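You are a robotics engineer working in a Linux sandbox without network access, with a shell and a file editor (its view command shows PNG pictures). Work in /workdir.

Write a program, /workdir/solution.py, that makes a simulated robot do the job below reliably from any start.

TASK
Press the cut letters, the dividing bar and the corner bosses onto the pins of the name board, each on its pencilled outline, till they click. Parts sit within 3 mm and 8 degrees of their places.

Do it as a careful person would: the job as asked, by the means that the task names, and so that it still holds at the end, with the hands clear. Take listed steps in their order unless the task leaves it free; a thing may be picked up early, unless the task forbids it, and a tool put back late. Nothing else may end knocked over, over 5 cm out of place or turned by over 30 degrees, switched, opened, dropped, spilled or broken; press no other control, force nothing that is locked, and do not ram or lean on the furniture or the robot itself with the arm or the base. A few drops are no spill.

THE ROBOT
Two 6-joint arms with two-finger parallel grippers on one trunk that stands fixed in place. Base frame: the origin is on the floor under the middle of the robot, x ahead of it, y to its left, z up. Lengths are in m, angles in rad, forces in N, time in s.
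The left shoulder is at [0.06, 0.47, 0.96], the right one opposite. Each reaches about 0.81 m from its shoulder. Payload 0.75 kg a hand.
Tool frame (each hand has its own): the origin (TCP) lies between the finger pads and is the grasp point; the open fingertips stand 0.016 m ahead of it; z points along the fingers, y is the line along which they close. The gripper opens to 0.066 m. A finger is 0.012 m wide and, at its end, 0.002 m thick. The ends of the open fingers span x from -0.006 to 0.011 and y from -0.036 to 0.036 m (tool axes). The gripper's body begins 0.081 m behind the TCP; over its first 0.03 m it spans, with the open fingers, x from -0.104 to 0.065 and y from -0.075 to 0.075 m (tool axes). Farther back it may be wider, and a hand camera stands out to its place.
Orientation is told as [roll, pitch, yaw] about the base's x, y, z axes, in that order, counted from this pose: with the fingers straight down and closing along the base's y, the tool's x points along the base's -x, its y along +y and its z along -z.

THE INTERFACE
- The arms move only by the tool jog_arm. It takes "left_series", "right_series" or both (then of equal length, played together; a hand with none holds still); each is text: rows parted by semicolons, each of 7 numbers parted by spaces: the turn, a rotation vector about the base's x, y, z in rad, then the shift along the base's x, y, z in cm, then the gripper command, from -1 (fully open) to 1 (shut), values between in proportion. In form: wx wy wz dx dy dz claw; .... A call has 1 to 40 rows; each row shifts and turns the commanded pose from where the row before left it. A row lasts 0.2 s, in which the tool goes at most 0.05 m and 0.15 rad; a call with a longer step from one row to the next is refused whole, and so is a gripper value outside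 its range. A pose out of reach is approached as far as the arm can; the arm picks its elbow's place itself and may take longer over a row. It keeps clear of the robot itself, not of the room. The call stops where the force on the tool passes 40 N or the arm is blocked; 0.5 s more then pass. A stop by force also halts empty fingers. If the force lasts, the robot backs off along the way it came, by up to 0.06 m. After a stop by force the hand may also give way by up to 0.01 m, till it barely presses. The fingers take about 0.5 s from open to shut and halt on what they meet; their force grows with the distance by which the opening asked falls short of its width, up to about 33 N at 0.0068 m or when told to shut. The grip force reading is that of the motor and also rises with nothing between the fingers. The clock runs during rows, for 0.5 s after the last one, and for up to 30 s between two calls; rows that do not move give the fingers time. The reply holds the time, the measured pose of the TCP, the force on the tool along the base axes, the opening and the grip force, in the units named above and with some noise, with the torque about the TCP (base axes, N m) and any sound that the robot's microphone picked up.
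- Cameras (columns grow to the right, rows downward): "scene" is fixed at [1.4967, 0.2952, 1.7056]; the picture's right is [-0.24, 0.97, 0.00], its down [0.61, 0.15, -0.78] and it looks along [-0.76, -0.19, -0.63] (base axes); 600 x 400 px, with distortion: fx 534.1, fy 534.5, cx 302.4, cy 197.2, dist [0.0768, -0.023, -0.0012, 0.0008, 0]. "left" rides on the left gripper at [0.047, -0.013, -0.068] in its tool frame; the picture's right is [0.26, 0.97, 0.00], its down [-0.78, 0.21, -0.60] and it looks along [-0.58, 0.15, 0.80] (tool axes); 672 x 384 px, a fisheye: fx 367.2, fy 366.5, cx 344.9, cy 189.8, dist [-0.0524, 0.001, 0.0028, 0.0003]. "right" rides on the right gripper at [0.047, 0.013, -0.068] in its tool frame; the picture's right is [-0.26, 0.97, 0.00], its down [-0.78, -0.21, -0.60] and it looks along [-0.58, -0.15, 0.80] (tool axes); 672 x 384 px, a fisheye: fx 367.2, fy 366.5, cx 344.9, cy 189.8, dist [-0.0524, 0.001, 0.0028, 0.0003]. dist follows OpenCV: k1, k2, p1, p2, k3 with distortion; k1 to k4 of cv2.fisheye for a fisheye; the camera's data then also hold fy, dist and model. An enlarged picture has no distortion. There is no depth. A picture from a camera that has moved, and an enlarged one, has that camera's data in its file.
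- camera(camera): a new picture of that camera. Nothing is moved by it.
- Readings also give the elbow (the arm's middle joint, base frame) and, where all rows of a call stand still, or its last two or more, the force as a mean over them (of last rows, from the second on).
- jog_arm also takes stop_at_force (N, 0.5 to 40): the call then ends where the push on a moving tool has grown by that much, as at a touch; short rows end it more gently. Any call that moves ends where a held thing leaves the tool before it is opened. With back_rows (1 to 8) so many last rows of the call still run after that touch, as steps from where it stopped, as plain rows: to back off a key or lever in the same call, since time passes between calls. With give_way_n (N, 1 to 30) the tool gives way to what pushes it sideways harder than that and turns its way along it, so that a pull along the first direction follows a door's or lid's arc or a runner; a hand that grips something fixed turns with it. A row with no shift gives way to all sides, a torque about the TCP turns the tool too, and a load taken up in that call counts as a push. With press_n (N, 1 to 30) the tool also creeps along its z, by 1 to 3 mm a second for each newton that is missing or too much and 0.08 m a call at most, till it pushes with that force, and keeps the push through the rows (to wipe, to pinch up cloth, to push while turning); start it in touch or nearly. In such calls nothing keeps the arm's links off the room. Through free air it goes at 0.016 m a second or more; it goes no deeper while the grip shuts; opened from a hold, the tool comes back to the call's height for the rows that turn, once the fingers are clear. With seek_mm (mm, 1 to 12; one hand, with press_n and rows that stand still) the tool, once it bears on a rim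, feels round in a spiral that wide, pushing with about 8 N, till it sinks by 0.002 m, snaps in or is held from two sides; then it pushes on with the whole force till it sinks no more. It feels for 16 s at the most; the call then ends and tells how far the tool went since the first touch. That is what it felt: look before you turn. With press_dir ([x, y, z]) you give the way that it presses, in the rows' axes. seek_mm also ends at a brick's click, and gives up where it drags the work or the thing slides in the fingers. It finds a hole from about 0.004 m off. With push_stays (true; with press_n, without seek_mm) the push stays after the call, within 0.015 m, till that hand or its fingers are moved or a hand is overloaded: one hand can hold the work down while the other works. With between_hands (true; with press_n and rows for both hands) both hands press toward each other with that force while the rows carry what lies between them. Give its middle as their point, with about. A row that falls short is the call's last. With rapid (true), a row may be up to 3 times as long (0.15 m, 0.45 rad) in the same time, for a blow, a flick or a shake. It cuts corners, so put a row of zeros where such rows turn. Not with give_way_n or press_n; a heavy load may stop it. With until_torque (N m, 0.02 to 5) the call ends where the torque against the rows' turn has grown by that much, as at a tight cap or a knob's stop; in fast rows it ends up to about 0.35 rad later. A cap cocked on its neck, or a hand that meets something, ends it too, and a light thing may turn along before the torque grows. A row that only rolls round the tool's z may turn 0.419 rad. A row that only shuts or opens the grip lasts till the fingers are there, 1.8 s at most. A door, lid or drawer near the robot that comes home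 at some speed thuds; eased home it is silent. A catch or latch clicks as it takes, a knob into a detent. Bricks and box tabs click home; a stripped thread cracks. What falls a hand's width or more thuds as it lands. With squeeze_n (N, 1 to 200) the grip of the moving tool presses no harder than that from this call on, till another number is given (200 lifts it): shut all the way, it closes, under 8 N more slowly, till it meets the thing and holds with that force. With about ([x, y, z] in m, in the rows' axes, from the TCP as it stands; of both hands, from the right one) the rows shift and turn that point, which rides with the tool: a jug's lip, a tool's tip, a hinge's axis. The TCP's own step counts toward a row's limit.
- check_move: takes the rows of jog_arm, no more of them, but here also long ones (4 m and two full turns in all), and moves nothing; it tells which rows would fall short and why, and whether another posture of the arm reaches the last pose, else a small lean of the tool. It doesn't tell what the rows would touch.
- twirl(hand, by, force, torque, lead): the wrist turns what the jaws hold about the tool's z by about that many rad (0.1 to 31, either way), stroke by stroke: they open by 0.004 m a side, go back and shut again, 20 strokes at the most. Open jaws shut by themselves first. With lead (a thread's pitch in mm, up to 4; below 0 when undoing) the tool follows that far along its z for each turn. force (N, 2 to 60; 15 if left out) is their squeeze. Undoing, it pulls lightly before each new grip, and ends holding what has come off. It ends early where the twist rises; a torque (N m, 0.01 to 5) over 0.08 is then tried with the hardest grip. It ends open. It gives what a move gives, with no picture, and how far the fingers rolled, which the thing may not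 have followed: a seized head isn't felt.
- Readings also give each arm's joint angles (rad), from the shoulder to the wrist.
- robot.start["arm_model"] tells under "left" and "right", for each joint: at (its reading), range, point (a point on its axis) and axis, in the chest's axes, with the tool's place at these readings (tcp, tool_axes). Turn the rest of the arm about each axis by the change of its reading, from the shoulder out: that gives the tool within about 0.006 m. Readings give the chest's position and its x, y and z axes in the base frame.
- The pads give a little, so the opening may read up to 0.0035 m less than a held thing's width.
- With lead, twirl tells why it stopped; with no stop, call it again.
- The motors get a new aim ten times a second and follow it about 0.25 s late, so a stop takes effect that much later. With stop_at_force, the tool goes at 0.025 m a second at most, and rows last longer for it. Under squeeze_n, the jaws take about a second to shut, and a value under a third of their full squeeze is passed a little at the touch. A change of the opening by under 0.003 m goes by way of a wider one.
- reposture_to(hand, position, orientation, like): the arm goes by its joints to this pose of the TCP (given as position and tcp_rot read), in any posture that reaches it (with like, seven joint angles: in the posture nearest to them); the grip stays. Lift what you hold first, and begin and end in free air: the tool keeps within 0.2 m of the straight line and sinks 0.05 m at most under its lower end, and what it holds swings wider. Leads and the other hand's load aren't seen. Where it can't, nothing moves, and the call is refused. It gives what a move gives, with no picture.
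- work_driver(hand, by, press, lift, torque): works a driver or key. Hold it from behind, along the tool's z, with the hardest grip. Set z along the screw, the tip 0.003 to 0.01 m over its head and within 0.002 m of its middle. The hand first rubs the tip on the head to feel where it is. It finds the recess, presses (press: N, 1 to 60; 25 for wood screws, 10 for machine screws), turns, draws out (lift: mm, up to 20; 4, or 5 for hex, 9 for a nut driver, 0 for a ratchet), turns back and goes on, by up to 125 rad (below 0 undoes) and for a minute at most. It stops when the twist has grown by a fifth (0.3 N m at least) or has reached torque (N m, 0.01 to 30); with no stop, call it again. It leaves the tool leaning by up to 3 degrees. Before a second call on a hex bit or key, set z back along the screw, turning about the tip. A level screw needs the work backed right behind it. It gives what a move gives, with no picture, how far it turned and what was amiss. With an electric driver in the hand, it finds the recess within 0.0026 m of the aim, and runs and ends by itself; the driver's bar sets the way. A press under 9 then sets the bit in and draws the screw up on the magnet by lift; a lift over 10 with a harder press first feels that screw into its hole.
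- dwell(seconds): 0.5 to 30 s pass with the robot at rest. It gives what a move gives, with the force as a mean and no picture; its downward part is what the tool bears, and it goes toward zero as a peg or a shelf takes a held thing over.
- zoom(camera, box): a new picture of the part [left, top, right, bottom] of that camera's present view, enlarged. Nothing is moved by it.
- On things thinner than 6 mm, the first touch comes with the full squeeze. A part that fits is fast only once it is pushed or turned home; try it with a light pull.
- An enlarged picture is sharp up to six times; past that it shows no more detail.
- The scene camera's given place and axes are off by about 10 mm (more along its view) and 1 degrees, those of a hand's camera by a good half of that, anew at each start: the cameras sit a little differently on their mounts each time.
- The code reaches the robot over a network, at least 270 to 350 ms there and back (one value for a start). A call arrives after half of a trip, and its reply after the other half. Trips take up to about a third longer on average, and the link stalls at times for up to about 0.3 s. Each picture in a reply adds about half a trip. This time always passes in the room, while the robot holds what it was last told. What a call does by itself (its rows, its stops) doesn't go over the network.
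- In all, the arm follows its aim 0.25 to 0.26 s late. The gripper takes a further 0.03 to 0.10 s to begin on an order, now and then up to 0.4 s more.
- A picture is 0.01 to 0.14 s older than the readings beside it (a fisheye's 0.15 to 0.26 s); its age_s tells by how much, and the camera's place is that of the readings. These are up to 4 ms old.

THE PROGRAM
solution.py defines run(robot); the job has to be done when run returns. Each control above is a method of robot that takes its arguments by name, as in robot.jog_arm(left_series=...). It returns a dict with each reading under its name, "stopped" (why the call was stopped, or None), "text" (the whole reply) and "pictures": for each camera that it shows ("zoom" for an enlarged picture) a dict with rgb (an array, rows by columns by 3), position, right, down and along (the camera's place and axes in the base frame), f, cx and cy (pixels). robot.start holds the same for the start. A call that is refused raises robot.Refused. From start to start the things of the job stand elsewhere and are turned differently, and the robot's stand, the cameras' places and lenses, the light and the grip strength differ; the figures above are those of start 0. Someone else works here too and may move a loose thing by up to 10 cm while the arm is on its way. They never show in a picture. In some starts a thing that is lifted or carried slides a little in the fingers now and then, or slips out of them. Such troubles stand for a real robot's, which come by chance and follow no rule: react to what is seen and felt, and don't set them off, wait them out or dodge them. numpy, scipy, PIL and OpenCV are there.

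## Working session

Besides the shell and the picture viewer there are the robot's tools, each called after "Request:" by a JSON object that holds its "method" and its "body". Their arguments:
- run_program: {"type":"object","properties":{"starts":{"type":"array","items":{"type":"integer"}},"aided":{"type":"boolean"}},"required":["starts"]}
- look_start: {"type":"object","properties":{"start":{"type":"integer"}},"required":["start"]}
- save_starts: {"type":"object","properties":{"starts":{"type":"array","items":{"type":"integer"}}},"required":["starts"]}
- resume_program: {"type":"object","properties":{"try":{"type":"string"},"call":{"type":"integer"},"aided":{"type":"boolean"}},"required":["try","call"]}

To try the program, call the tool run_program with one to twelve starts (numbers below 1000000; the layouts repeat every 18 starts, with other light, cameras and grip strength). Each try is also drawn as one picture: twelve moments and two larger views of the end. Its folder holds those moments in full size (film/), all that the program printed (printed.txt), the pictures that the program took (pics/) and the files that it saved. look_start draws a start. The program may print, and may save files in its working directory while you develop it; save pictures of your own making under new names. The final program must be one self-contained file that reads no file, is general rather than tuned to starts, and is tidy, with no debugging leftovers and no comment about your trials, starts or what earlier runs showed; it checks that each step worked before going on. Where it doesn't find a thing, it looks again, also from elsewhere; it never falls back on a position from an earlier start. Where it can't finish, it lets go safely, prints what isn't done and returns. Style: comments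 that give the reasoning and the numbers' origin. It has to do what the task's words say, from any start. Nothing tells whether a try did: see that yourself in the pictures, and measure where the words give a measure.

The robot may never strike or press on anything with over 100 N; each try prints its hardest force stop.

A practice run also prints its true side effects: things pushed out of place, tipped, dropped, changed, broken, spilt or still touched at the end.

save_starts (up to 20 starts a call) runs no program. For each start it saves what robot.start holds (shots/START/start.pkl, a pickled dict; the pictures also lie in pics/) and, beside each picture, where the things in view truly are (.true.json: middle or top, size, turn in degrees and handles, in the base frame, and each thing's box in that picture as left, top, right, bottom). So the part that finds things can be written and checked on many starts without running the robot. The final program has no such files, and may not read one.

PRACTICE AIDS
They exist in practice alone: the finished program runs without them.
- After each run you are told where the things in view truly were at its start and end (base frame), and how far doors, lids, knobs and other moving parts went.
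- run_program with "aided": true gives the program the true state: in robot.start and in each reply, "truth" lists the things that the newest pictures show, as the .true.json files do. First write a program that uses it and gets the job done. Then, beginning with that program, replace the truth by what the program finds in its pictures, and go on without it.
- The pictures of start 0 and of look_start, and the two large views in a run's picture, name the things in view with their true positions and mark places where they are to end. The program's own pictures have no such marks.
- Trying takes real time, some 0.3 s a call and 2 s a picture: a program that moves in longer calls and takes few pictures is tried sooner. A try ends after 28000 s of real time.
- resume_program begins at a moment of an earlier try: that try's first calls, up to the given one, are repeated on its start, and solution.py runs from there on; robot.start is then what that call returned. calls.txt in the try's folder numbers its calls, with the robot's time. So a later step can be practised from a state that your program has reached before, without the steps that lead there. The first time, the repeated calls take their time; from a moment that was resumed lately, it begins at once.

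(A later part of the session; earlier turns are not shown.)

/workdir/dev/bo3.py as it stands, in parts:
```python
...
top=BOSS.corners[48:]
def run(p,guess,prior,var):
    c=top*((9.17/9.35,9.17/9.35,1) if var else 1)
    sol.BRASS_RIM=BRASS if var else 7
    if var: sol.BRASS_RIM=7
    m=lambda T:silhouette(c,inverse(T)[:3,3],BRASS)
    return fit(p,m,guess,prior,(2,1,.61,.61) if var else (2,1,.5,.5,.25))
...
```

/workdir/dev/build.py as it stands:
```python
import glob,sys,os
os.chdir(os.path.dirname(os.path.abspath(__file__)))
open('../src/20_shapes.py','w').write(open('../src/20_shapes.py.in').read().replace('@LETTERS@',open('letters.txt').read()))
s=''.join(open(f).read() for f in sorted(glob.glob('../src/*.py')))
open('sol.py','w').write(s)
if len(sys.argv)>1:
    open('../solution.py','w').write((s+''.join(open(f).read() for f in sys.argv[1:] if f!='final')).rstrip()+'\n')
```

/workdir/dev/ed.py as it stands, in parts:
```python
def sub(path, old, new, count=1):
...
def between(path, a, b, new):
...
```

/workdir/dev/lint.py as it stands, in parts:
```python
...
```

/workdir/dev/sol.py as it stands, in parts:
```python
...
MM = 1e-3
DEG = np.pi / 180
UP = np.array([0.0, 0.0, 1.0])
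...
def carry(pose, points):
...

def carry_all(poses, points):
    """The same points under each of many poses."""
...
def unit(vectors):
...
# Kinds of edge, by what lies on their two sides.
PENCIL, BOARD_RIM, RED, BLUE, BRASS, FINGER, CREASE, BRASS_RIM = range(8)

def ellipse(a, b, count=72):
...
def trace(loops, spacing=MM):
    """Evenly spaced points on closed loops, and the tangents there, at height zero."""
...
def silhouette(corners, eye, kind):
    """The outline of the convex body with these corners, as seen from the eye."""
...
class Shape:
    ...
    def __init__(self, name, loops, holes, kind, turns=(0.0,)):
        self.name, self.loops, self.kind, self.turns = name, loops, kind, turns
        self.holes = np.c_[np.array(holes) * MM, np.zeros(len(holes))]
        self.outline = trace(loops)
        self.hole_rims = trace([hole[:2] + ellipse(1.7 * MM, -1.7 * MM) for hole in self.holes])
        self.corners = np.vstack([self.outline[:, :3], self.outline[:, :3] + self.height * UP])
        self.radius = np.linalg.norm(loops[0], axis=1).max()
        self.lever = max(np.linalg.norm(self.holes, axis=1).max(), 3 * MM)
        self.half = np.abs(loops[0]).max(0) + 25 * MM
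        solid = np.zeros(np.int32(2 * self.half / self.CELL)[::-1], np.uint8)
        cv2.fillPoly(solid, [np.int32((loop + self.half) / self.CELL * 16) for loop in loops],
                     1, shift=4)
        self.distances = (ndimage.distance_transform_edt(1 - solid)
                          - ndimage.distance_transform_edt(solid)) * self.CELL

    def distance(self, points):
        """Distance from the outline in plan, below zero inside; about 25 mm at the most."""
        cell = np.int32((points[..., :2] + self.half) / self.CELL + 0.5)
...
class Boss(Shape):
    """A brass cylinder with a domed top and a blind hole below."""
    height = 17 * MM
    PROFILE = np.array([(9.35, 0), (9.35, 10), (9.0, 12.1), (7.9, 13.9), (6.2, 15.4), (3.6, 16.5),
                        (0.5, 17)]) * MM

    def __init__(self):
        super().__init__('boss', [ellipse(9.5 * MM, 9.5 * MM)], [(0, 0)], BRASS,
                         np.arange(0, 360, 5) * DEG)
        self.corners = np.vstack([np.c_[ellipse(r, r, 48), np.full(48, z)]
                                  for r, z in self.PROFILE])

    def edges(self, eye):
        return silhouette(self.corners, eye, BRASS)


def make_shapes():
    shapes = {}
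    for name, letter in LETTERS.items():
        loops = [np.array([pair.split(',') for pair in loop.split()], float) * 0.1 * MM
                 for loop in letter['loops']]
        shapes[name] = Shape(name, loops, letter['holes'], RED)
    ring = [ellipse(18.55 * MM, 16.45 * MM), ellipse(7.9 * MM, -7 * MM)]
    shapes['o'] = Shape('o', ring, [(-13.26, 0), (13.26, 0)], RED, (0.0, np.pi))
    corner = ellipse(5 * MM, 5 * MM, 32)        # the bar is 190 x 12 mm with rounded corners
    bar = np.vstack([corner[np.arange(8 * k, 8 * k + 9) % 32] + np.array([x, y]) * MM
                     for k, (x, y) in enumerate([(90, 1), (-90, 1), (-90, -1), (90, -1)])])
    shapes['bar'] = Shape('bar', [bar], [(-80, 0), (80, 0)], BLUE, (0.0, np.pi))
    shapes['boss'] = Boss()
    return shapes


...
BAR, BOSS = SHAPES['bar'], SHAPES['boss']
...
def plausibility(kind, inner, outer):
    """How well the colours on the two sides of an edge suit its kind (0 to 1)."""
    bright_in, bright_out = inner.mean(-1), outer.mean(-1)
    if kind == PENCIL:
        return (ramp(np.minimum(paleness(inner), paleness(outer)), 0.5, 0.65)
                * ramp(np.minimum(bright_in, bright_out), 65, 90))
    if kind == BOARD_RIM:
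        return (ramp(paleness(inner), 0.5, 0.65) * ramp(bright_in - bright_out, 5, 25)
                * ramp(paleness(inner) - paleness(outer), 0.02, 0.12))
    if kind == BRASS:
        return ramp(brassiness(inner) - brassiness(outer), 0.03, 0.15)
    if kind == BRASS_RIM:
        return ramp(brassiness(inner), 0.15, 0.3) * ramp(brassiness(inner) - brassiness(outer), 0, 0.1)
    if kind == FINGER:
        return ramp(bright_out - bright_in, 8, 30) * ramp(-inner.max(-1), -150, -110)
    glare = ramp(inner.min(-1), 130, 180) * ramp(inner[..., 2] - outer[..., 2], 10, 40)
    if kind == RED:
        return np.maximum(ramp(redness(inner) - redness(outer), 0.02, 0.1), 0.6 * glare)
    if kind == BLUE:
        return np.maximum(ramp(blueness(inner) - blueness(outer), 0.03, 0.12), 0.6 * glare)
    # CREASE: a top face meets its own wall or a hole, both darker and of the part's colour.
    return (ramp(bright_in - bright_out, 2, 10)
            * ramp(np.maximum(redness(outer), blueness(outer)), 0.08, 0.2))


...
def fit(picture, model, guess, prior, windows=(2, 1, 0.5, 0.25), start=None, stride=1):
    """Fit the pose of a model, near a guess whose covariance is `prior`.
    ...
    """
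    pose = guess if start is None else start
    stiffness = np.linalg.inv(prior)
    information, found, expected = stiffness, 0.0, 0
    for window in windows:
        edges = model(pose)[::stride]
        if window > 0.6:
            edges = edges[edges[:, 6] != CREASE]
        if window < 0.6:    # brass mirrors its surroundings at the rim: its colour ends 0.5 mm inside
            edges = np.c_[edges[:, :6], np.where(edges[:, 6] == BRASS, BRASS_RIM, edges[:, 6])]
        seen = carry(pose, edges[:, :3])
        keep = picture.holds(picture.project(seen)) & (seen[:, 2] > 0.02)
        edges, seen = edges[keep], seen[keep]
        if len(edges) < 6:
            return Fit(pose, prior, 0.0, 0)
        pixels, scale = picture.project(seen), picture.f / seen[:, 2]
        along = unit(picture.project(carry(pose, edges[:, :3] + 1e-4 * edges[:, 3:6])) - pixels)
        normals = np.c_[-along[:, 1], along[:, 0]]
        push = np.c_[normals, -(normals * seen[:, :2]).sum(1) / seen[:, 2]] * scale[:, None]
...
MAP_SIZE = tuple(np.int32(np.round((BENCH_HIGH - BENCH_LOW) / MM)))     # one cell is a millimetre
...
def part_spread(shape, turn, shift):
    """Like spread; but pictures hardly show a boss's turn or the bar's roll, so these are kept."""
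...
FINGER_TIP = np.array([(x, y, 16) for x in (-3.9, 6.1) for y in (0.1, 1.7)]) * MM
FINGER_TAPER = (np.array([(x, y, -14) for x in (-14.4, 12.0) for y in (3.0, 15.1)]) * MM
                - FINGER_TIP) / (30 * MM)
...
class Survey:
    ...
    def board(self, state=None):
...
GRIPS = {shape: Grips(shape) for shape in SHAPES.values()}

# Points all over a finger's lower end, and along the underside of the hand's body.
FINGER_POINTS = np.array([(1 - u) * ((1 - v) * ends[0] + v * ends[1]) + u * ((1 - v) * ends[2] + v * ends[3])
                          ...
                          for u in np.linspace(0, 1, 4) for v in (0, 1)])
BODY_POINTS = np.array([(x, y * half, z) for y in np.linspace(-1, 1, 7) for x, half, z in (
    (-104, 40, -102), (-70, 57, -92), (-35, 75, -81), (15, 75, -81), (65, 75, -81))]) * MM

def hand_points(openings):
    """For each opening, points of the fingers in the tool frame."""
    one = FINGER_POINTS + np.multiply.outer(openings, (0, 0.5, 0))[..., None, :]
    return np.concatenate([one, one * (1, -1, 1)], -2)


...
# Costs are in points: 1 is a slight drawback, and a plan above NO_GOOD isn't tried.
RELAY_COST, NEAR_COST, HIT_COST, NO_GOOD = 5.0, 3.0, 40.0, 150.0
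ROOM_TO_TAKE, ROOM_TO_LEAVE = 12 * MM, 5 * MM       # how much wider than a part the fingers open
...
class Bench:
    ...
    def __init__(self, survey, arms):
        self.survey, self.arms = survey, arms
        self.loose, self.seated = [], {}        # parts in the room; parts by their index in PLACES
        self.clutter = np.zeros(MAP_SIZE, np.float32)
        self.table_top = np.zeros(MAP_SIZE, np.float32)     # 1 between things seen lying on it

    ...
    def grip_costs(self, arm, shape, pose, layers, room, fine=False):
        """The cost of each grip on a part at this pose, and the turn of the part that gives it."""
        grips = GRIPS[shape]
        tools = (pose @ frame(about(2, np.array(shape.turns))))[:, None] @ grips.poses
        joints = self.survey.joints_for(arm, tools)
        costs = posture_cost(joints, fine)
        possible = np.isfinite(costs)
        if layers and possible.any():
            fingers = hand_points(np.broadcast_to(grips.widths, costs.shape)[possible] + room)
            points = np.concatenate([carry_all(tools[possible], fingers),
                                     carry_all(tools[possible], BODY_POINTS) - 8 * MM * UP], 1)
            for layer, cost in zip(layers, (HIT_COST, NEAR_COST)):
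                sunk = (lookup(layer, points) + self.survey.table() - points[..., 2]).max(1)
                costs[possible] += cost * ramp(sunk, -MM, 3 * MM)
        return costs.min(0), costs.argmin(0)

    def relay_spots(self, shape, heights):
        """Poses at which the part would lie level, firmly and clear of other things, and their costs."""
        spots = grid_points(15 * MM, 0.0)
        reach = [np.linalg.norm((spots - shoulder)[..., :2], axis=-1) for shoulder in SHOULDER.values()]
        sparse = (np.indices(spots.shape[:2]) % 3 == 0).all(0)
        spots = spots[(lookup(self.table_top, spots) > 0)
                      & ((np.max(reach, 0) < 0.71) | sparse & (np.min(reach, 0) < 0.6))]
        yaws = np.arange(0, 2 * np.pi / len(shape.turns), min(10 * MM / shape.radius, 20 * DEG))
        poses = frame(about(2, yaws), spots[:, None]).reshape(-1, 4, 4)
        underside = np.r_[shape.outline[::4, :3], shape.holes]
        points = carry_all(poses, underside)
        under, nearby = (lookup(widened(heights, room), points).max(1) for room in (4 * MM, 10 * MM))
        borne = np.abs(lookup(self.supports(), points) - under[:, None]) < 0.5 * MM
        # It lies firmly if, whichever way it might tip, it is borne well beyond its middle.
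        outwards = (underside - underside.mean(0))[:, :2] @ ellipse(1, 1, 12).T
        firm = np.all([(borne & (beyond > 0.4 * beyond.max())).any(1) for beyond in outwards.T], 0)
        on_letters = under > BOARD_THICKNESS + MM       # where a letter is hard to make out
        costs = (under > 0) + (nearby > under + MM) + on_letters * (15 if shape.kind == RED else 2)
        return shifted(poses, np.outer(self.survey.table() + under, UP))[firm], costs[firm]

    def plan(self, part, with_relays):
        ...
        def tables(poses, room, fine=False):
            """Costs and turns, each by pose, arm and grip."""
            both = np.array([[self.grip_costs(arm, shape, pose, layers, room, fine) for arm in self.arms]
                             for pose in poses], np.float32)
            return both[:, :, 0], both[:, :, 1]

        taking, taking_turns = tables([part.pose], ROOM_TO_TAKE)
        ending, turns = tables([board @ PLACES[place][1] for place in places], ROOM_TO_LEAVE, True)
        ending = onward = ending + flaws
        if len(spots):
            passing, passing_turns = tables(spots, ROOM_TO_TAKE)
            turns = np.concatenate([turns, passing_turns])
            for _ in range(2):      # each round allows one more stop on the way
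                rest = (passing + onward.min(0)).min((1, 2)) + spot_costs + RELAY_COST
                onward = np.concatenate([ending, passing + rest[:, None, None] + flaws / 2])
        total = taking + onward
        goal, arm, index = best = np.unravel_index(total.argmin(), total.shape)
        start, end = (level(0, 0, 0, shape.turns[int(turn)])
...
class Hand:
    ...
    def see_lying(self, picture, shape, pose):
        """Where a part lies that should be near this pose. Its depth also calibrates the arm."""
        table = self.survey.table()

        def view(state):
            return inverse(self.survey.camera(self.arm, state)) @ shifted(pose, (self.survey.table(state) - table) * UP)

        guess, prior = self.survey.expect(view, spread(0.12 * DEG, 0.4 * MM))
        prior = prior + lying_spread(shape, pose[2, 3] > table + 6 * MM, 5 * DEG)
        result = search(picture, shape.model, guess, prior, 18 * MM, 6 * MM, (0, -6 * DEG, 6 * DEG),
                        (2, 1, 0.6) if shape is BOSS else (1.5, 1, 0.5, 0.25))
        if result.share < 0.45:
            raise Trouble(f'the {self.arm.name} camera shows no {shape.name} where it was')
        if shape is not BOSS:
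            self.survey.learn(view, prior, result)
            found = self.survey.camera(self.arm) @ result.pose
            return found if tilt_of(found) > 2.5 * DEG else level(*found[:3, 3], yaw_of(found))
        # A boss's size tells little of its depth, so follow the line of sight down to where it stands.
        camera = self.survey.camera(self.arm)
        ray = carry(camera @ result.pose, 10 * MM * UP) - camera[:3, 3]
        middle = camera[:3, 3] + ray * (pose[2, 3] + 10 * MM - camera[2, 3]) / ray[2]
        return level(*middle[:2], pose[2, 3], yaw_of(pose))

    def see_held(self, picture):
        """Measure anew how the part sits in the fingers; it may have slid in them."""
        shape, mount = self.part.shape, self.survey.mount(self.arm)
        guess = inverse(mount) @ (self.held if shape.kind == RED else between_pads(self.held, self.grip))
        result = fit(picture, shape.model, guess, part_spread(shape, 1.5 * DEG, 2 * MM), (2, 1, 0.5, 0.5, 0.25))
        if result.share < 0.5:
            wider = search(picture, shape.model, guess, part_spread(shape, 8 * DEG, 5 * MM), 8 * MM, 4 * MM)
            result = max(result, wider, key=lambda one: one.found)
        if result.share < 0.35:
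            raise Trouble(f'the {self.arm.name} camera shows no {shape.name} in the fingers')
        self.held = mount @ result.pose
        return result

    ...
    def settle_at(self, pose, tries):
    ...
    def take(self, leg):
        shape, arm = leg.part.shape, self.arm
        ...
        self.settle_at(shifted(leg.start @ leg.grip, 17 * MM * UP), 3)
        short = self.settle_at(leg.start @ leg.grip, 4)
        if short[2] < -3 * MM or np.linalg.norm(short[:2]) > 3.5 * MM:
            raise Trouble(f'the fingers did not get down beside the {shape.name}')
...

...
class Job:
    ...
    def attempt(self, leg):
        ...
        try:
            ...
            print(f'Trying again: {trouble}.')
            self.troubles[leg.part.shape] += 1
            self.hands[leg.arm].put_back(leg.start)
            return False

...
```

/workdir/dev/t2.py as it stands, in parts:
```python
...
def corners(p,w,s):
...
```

```bash
cd /workdir && awk '$1>=478 && $1<=545' runs/018_start22/trace.txt | cut -c1-170 | grep -vE "^ *[0-9]+ +c " | head -30; grep -h "settled 4" runs/018_start*/trace.txt | cut -c1-110 | awk '{print}' | head -50
```

```text
  478      pic 33
  478       fit [4] 0.85 73 [-0.12  0.05 -0.   -0.11 -0.38 -1.58]
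  478       fit [0, 1, 3, 4, 6] 0.90 442 [-0.09  0.   -0.09 -0.01 -0.27  0.15]
  478     FINAL beside 0.32 [-1.61]
  478  carry_out ===== right boss cost 3.2 place 10 from [ 620.23 -316.29  743.16] to [146.  80.   0.] lean 39 real 461
  485   approach 
  492      pic 34
  492       search [4] 0.86 76 [ 0.19 -0.18  0.    0.49 -0.15 -2.67]
  492   take 
  498      settled 3 [ 1.57 -0.81  0.61] sag [-2. 30.  3. -8.  4.  2.] F [-14.6  -0.3   3.1]
  504      settled 4 [-3.42 -0.54 -3.56] sag [-2. 29.  3. -8. -2. -3.] F [-15.   -0.8   3.8]
  504    !! take the fingers did not get down beside the boss
  504   !! carry_out the fingers did not get down beside the boss
  504  put_back 
  504   release 
  506  scene 
  514  take_stock 
  514    stock [('boss', 621, -316, 744, 0), ('la', 700, 336, 743, 96), ('o', 537, 316, 743, 72), ('na', 613, 460, 743, -152), ('ya', 613, 348, 743, -77), ('o', 643, -140
  514    pic 35
  514  carry_out ===== right boss cost 3.2 place 10 from [ 620.69 -316.03  743.57] to [146.  80.   0.] lean 39 real 519
  514   approach 
  543      pic 36
  543       search [4] 0.88 77 [ 0.2  -0.18  0.01  0.31 -0.08 -2.84]
  543   take 
  151      settled 4 [-0.43 -1.21  0.1 ] sag [-0. 24.  9. -4. -2. -3.] F [-8.9 -4.7  3.6]
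  199      settled 4 [-0.06  0.89 -0.18] sag [-0. 31.  1.  7.  3.  1.] F [-3.8 12.   3.5]
  280      settled 4 [-1.23 -0.43  0.04] sag [ 2. 35. -3.  0.  4.  2.] F [-1.6  0.2 -5.3]
  348      settled 4 [-1.55 -0.02  0.57] sag [ 4. 26.  0. -1.  1.  4.] F [-4.1  0.1  2.5]
  420      settled 4 [-0.6   0.54  0.46] sag [-1. 35. -6. -6.  0.  1.] F [ 0.1 -0.5  1.2]
  496      settled 4 [-0.15 -0.25 -0.48] sag [ 1. 19. 16.  2. -5.  1.] F [-4.1 -3.   3.2]
  156      settled 4 [-0.86 -0.48  0.09] sag [-2. 23. 13.  2. -7. -1.] F [-9.6 -4.7  3.2]
  207      settled 4 [-0.61 -0.57  0.89] sag [ 3. 24. 18. -3. -7.  1.] F [-9.8  6.5  2.9]
  284      settled 4 [-1.69  0.83 -0.9 ] sag [-0. 30.  7. -3. -4. -3.] F [12.5 -4.5 -3.8]
  358      settled 4 [ 0.81 -0.33  0.97] sag [-4. 35. -2. -3.  5. -3.] F [14.3  4.4 -5.6]
  435      settled 4 [-0.53 -0.97 -0.51] sag [-2. 30. -1. -1. -0. -0.] F [-9.   2.7  2.9]
  504      settled 4 [-3.42 -0.54 -3.56] sag [-2. 29.  3. -8. -2. -3.] F [-15.   -0.8   3.8]
  554      settled 4 [0.06 0.54 0.19] sag [ 1. 32. -2. -4.  1.  0.] F [15.9  0.4 -5.7]
  158      settled 4 [0.9  0.44 0.3 ] sag [-0. 26. 13. -0. -4. -0.] F [ 7.3  3.3 -4. ]
  206      settled 4 [-1.38  1.37 -1.02] sag [  2.  43. -11.   0.   5.  -1.] F [  9.8 -15.6  -4. ]
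  282      settled 4 [-0.15 -0.84  1.82] sag [-0. 25. 12.  2. -7.  5.] F [16.4 -5.5 -4.6]
  355      settled 4 [-1.11 -1.43 -0.63] sag [-1. 31. -5.  4.  9. -3.] F [ 9.9 10.6 -4.1]
  435      settled 4 [-1.05  0.9  -1.48] sag [ 2. 24. 11. -1. -2.  6.] F [15.1 -4.1 -3. ]
  522      settled 4 [-1.47 -0.57 -0.2 ] sag [ 1. 24. 14.  9.  1. -5.] F [-2.6 -2.6 -2.2]
  162      settled 4 [ 1.44  0.38 -0.43] sag [-2. 30.  2. -0.  1. -5.] F [ 5.   2.6 -3.3]
  207      settled 4 [ 1.3  -0.11  1.32] sag [-1. 33. -5. -1.  5.  0.] F [ 3.8 -5.4 -3.5]
  290      settled 4 [ 1.88 -0.32  2.34] sag [ 2. 32.  4.  2. -6. -2.] F [19.2 -3.5 -5.6]
  386      settled 4 [2.03 1.09 3.43] sag [-4. 30.  6.  1. -5.  0.] F [ 9.8 14.  -4.9]
  485      settled 4 [-1.1  -0.34  0.  ] sag [ 4. 27.  3. -6. -0.  0.] F [-14.1   2.9   2.5]
  566      settled 4 [ 0.56  1.31 -0.13] sag [-1. 31. 11.  3. -3. -3.] F [-2.6 -2.2 -3.3]
  155      settled 4 [0.68 0.02 0.28] sag [-0. 35.  1. -3. -3. -2.] F [-8.7 -3.5  0.6]
  204      settled 4 [ 0.03 -0.4   0.41] sag [-0. 25.  4. -4. -1. -0.] F [-7.4 11.3  2.2]
  274      settled 4 [-1.28 -0.93 -1.34] sag [ 2. 20.  6. -1. -2. -0.] F [ 0.7  0.3 -4.8]
  342      settled 4 [-0.86 -0.11  0.82] sag [ 2. 23.  8. -1. -5.  1.] F [-3.7 -0.3  2. ]
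  415      settled 4 [ 0.22 -0.99  2.91] sag [ 0. 28.  7. -2. -0. -2.] F [ 9.1 -9.8 -5. ]
  494      settled 4 [-0.41 -2.22  0.93] sag [ 1. 31.  8.  1. 12.  1.] F [11.7 12.3 -5. ]
  741      settled 4 [ 0.32 -1.43  1.42] sag [-1. 24. 21. -2. -6. -4.] F [-10.8   6.7   1.6]
  831      settled 4 [-0.02 -0.36  0.8 ] sag [  0.  25.  20.   4. -11.  -8.] F [-6.4  6.1  2.2]
  934      settled 4 [ 0.54 -1.03  2.14] sag [ 1. 31.  4.  0.  5.  1.] F [  8.8 -11.9  -4.8]
 1256      settled 4 [-1.67  0.33 -3.15] sag [ 1. 19.  5. -4.  1. -0.] F [-0.7  0.7  4.2]
  164      settled 4 [1.14 1.63 2.21] sag [ 0. 23.  4. -4. -4.  9.] F [-1.4 -1.   2.3]
  262      settled 4 [ 0.16 -0.97 -0.6 ] sag [-0. 23.  6. -3. -3.  5.] F [1.4 0.8 2.5]
  362      settled 4 [0.32 0.5  0.89] sag [ 0. 22. 10.  1. -3.  1.] F [-1.8 -0.1  2.5]
  464      settled 4 [1.76 0.07 1.61] sag [ 1. 23.  9.  6.  3.  4.] F [-2.4 -0.9  3.3]
  564      settled 4 [0.89 1.72 1.22] sag [ 3. 21.  7. -1.  1.  1.] F [-7.  -2.8  1.6]
  663      settled 4 [-0.36 -0.52  0.11] sag [ 1. 22.  6. 11.  2. -6.] F [-5.6 -2.2  3.4]
  759      settled 4 [-0.02 -0.48  1.11] sag [ 0. 35.  6.  1.  3.  1.] F [-1.6 -0.7 -3.7]
  839      settled 4 [ 0.13 -0.61 -0.02] sag [ 4. 30.  0. -1.  3.  5.] F [13.5  7.8 -4.4]
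  918      settled 4 [0.63 0.82 2.52] sag [-2. 32.  5.  4. -3.  3.] F [16.4 -8.1 -5.7]
 1010      settled 4 [-0.26 -0.19 -1.55] sag [ 4. 22. 13. -0. -5.  7.] F [-8.8 -6.3  2.4]
 1207      settled 4 [-0.42 -0.31  0.57] sag [ 4. 20.  8. -2. -3.  7.] F [4.7 2.  2.6]
```

```bash
cd /workdir/dev && python3 - <<'EOF'
from ed import *
sub(S,"PENCIL, BOARD_RIM, RED, BLUE, BRASS, FINGER, CREASE, BRASS_RIM = range(8)","PENCIL, BOARD_RIM, RED, BLUE, BRASS, FINGER, CREASE = range(7)")
between(S,'    """A brass cylinder','def make_shapes','''    """A brass cylinder with a domed top and a blind hole below."""
    height = 17 * MM
    # Radius and height of rings on it. It is 19 mm across, but its colour ends a little inside.
    PROFILE = np.array([(9.25, 0), (9.25, 10), (8.9, 12.1), (7.8, 13.9), (6.1, 15.4), (3.6, 16.5),
                        (0.5, 17)]) * MM

    def __init__(self):
        super().__init__('boss', [ellipse(9.5 * MM, 9.5 * MM)], [(0, 0)], BRASS,
                         np.arange(0, 360, 5) * DEG)
        self.corners = np.vstack([np.c_[ellipse(r, r, 48), np.full(48, z)]
                                  for r, z in self.PROFILE])

    def edges(self, eye):
        """Seen from above, its wall only mirrors the ground and the dome makes the outline."""
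        from_above = unit(eye)[2] > np.cos(22 * DEG)
        return silhouette(self.corners[48:] if from_above else self.corners, eye, BRASS)


''')
sub(S,'''        self.distances = (ndimage.distance_transform_edt(1 - solid)
                          - ndimage.distance_transform_edt(solid)) * self.CELL
''','''        self.distances = (ndimage.distance_transform_edt(1 - solid)
                          - ndimage.distance_transform_edt(solid)) * self.CELL
        inner = self.outline[::4, :3] + np.cross(UP, self.outline[::4, 3:]) * 5 * MM
        self.underside = np.vstack([self.outline[::4, :3], inner[self.distance(inner) < 0][::2]])
''')
between(V,"    if kind == BRASS_RIM:","    if kind == FINGER","")
between(V,"        if window < 0.6:    # brass","        seen = carry(pose","")
sub(P,"""        underside = np.r_[shape.outline[::4, :3], shape.holes]
        points = carry_all(poses, underside)""","        points = carry_all(poses, shape.underside)")
sub(P,"(underside - underside.mean(0))[:, :2]","(shape.underside - shape.underside.mean(0))[:, :2]")
sub(P,"costs = (under > 0) + (nearby > under + MM) + on_letters * (15 if shape.kind == RED else 2)",
"""costs = 1.0 * (under > 0) + (nearby > under + MM) + on_letters * (15 if shape.kind == RED else 2)
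        for leg in self.failed:
            near = np.linalg.norm((poses - self.survey.board() @ leg.goal)[:, :2, 3], axis=1) < 25 * MM
            costs += SHUN_COST * near * (leg.part.shape is shape)""")
sub(P,"RELAY_COST, NEAR_COST, HIT_COST, NO_GOOD = 5.0, 3.0, 40.0, 150.0","SHUN_COST, NEAR_COST, RELAY_COST, HIT_COST, NO_GOOD = 1.0, 3.0, 5.0, 40.0, 150.0")
sub(P,"        self.clutter = np.zeros(MAP_SIZE, np.float32)\n","        self.failed = []                        # legs that went wrong; the like of them is shunned\n        self.clutter = np.zeros(MAP_SIZE, np.float32)\n")
sub(P,"""        ending = onward = ending + flaws
""","""        for leg in self.failed:
            if leg.part.shape is shape:
                alike = (GRIPS[shape].poses[:, :3, 1] @ leg.grip[:3, 1] > 0.97) & (
                    np.linalg.norm((GRIPS[shape].poses - leg.grip)[:, :3, 3], axis=1) < 2.5 * MM)
                taking[0, self.arms.index(leg.arm)] += SHUN_COST * alike
        ending = onward = ending + flaws
""")
sub(P,"fingers = hand_points(np.broadcast_to(grips.widths, costs.shape)[possible] + room)","fingers = finger_sweep(np.broadcast_to(grips.widths, costs.shape)[possible], room)")
between(G,"# Points all over a finger's","BODY_POINTS =","""# Points all over a finger's lower end, as rows of x, y, z and the share of the way from its pad to
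# its back; and points along the underside of the hand's body.
FINGER_POINTS = np.array([(*np.array([(1 - u) * (1 - v), (1 - u) * v, u * (1 - v), u * v])
                           @ (FINGER_TIP + FINGER_TAPER * length * MM), v)
                          for length in (0, 5, 10, 16, 24) for u in np.linspace(0, 1, 4) for v in (0, 0.5, 1)])
""")
between(G,"def hand_points(",None,'''def finger_sweep(widths, room):
    """For each width, points (tool frame) in the space that the fingers sweep in opening by `room`."""
    one = FINGER_POINTS[:, :3] + (widths[:, None] + room * FINGER_POINTS[:, 3])[..., None] * (0, 0.5, 0)
    return np.concatenate([one, one * (1, -1, 1)], -2)


''')
sub(J,"            self.troubles[leg.part.shape] += 1\n","            self.troubles[leg.part.shape] += 1\n            self.bench.failed.append(leg)\n")
sub(H,"""        short = self.settle_at(leg.start @ leg.grip, 4)
""","""        for _ in range(4):      # each move scatters by a millimetre or two
            short = self.settle_at(leg.start @ leg.grip, 2)
            if np.linalg.norm(short) < 2 * MM:
                break
""")
sub(H,"""        result = fit(picture, shape.model, guess, part_spread(shape, 1.5 * DEG, 2 * MM), (2, 1, 0.5, 0.5, 0.25))
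""","""        # A boss's size gives its height to a millimetre only; the arm knew it better in taking it.
        prior = part_spread(shape, 1.5 * DEG, [2 * MM, 2 * MM, 0.4 * MM if shape is BOSS else 2 * MM])
        result = fit(picture, shape.model, guess, prior, (2, 1, 0.5, 0.5, 0.25))
""")
sub(H,"""(0, -6 * DEG, 6 * DEG),
                        (2, 1, 0.6) if shape is BOSS else (1.5, 1, 0.5, 0.25))""","(0, -6 * DEG, 6 * DEG))")
EOF
python3 build.py && python3 lint.py
sed -i 's/^def run(p,guess,prior,var):/def run(p,guess,prior,var):\n    return fit(p,BOSS.model,guess,spread(.15*DEG,[2*MM,2*MM,.4*MM]) if var else prior,(2,1,.5,.5,.25))/' bo3.py && python3 bo3.py | cut -c1-70 | grep -E "^18|^\[" | awk 'NR%2==0 || NR>19'; sed -i 's/BRASS_RIM/BRASS/' vz.py; (timeout 550 python3 p5.py "range(18,36,2)" > /tmp/p5a.txt & timeout 550 python3 p5.py "range(19,36,2)" > /tmp/p5b.txt; wait; sort -n /tmp/p5a.txt /tmp/p5b.txt | sed -E 's/ [lr]:[a-z]+=[012]( |$)/ /g;s/ [lr]:[a-z]+=[012]( |$)/ /g')
```

```text
undefined set()
unused set()
lines 2106 long [585, 1035, 1269, 1432, 1463, 1538, 1563, 1770, 1773, 1904, 1908, 1949, 1951, 1962, 2027]
18 21 28  left  30 [-0.6   0.03 -0.52  0.93 -0.61  0.06 -0.27  0.93 -0
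18 21 39  right 39 [-0.51 -0.06 -1.18  0.86 -0.62 -0.12 -0.63  0.83 -0
18 22 25  right 30 [-0.06 -0.21  0.22  0.86 -0.05 -0.2   0.09  0.87 -0
18 22 37  right 39 [-1.13  0.   -0.83  0.84 -1.21 -0.05 -0.43  0.83 -1
18 24 24  right 30 [ 0.03 -0.3   0.56  0.93  0.03 -0.27  0.29  0.93  0
18 24 35  right 39 [ 1.67 -0.17 -2.18  0.94  1.5  -0.31 -1.16  0.87  1
18 25 25  right 30 [ 1.04 -0.09 -0.19  0.87  1.05 -0.09 -0.09  0.87  1
18 25 37  right 35 [ 1.68 -0.16  2.61  0.95  1.77 -0.04  1.39  0.82  1
18 28 25  left  30 [-0.19  0.25  0.24  0.91 -0.19  0.24  0.14  0.92 -0
18 28 36  right 39 [-0.3   0.04  0.02  0.91 -0.3   0.04  0.01  0.91 -0
18 28 57  left  30 [2.63 1.03 3.11 0.41 2.78 0.23 0.75 0.32 2.78 0.23 
18 28 60  left  30 [-0.48  0.99  2.49  0.45 -0.52  0.32  0.75  0.41 -0
18 28 63  left  30 [1.   1.22 2.2  0.44 1.13 1.37 0.49 0.38 1.13 1.37 
18 31 32  left  30 [-1.12 -0.    0.35  0.96 -1.11 -0.01  0.2   0.96 -1
18 31 39  right 30 [ 0.3  -0.13  1.51  0.84  0.37 -0.12  0.84  0.78  0
18 31 44  left  30 [-0.42 -0.01 -0.74  0.94 -0.44  0.02 -0.38  0.94 -0
18 31 50  right 39 [ 0.97 -0.11  0.99  0.78  1.1  -0.06  0.57  0.77  1
18 31 69  right 39 [ 1.13 -0.16  1.31  0.73  1.3  -0.1   0.78  0.7   1
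[-0.21 -0.    0.8   0.93 -0.19 -0.03  0.45  0.91 -0.19 -0.03  0.45  0.
[0.57 0.23 0.84 0.04 0.57 0.25 0.44 0.05 0.57 0.25 0.44 0.05]
18  r:ni>7B r:aa>9B SLIDE[-25. -13.] l:o=5(e0.8) SLIDE[ 0. 39.] r:o>11B l:o=2(e0.9) l:na=7(e0.9) r:bar>9L l:boss=0 r:boss=2(e1.0) 8s
19  r:aa>6T r:ni>8T r:o>6T l:ya>6T l:ni=3(e1.0) SLIDE[-25.  26.] r:da>7T l:na=4 r:bar>5T l:boss=0 l:boss=8(e0.7) 14s
20  r:aa>7T r:ni>7T r:da>7T l:ya=1 l:da=3(e0.9) SLIDE[-25.  26.] r:bar>5T r:boss=0 l:boss=3(e0.9) 16s
21  l:la=0 r:aa>6T r:da>6T l:ni=3 r:bar>5T l:boss=0 r:boss=1(e1.0) 21s
22  r:ni>8B SLIDE[-25.  26.] r:aa>7T r:da>10B l:da=4(e0.9) r:o>7B SLIDE[  0. -39.] l:la>6T l:na>11T l:na=6(e1.0) r:bar>10L l:bar=1(e1.0) r:boss=3(e0.9) 13s
23  r:aa>7B r:ni>8B l:ya=1 r:o=5(e0.8) r:da=3(e1.0) l:na=5 r:bar=8(e0.8) r:boss=1 10s
24  r:ni>8B r:o>6T SLIDE[-25.   0.] r:da>8T l:na=5(e1.0) r:bar>6T l:boss=0 r:boss=2(e1.0) 14s
25  r:o=6(e0.8) SLIDE[-25. -13.] r:da>8B r:aa=1 l:la=2(e1.0) r:ni>10T r:ni=4(e1.0) r:bar=4(e0.9) r:boss=1 9s
26  r:aa>7B SLIDE[-25. -13.] r:ni>8B l:ya=1 r:da=4(e0.9) l:na=9(e0.8) r:bar>8L l:boss=0 r:boss=1(e1.0) 9s
27  r:aa>6T r:ni>7B l:la=0 SLIDE[-25.  13.] r:da=7(e0.8) l:na=4 r:bar>6T l:boss=0 r:boss=3(e0.9) 10s
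28  r:aa>6T l:ya=1 l:ni=4 r:bar>5T r:boss=0 r:boss=2(e1.0) 7s
29  r:aa>8B SLIDE[-25. -26.] r:ni>8B l:o=1 l:ya>6T r:da=9(e0.9) l:na=4 r:bar>9L l:boss=0 r:boss=4(e0.9) 9s
30  r:aa>6T r:o>5T l:aa=1 l:da=5(e1.0) l:ni=3 r:bar>5T r:boss=0 r:boss=5 25s
31  r:aa>7B SLIDE[-25. -26.] r:ni>8B l:ya=1 r:o=3(e0.9) l:na=4 r:bar=5(e1.0) r:boss=0 6s
32  l:ya=1 r:ni>7T l:na=3 r:bar>5T l:boss=0 r:boss=1(e1.0) 8s
33  r:ni>9B SLIDE[-25.  26.] r:aa>7T r:da>11B l:da=5(e0.9) r:o>7B l:o=1(e1.0) l:aa=2(e1.0) l:ya>6T l:na>11T l:na=5(e1.0) r:bar>7T l:bar=1(e1.0) SLIDE[  0. -52.] r:boss=2(e1.0) 12s
34  r:aa>6T r:o>5T l:aa=1 SLIDE[-25.  26.] r:ni>8T l:na=3(e1.0) r:bar>5T r:boss=0 l:boss=3(e0.9) 18s
35  l:ya=0 l:aa=5 l:ni=7 r:bar>5T r:boss=0 11s
```

```bash
cd /workdir/dev && python3 - <<'EOF'
from ed import *
between(G,"def finger_sweep(",None,'''def finger_sweep(openings, further):
    """For each opening, points (tool frame) in the space that the fingers sweep in opening further."""
    one = FINGER_POINTS[:, :3] + (openings[:, None] + further * FINGER_POINTS[:, 3])[..., None] * (0, 0.5, 0)
    return np.concatenate([one, one * (1, -1, 1)], -2)


''')
sub(P,"            fingers = finger_sweep(np.broadcast_to(grips.widths, costs.shape)[possible], room)","""            widths = np.broadcast_to(grips.widths, costs.shape)[possible]
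            fingers = finger_sweep(widths + ROOM_TO_LEAVE, room - ROOM_TO_LEAVE)""")
EOF
python3 build.py x_debug.py; (timeout 550 python3 p5.py "range(18,36,2)" > /tmp/p5a.txt & timeout 550 python3 p5.py "range(19,36,2)" > /tmp/p5b.txt; wait; sort -n /tmp/p5a.txt /tmp/p5b.txt | sed -E 's/ [lr]:[a-z]+=[012]( |$)/ /g;s/ [lr]:[a-z]+=[012]( |$)/ /g' | grep -oE "^[0-9]+|[lr]:(na|bar)[=>][0-9]+[A-Z]?|[lr]:[a-z]+[=>][1-9][0-9]+" | tr '\n' ' ')
```

```text
18 r:o>11 l:na=5 r:bar>9L 19 r:bar>5T 20 r:bar>5T 21 r:bar>5T 22 r:da>10 l:na>8T l:na=3 r:bar>10L l:bar=1 23 r:bar=8 24 l:na=3 r:bar>6T 25 l:na=1 r:ni>10 r:bar=4 26 l:na>7T r:bar>8L 27 r:bar>6T 28 r:bar>5T 29 r:bar>9L 30 l:na=1 r:bar>5T 31 r:bar=5 32 r:bar>5T 33 r:da>11 l:na>8T l:na=2 r:bar>7T l:bar=1 34 r:bar>5T 35 r:bar>5T 
```

```bash
cd /workdir/dev
cat > ov.sh <<'EOF'
#!/bin/bash
# usage: ov.sh RUN START : one line per leg
awk '/=====/{if(l)print l; l=$1" "$4" "$5" c"$7" p"$9} /HEARD/{l=l" ["$3($5=="None"?"":" "$5" "$6" "$7" "$8" "$9)"]"} /threaded/{l=l" "$3} /FINAL/{l=l" F"$4} /push_on/{l=l" PUSH"} /!! carry_out/{$1=$2=$3="";l=l" !!"$0} /slid/{if($0!~/\[0\. 0\. 0\.\]/ && $0!=s){l=l" slid";s=$0}} /look_around/{l=l" LOOK"} END{print l}' /workdir/runs/$(printf %03d $1)_start$2/trace.txt | cut -c1-190
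EOF
chmod +x ov.sh; ./ov.sh 18 22
```

```text
112 right bar c10.2 pNone
184 left bar c3.8 p8 True [snap] slid F0.08
264 left boss c0.1 p11 True [snap] F0.22
333 right boss c0.2 p12 True [snap] F0.06
409 left boss c0.2 p9 True [snap] F0.32
478 right boss c3.2 p10 !!   the fingers did not get down beside the boss
514 right boss c3.2 p10 True [snap] F1.09
```

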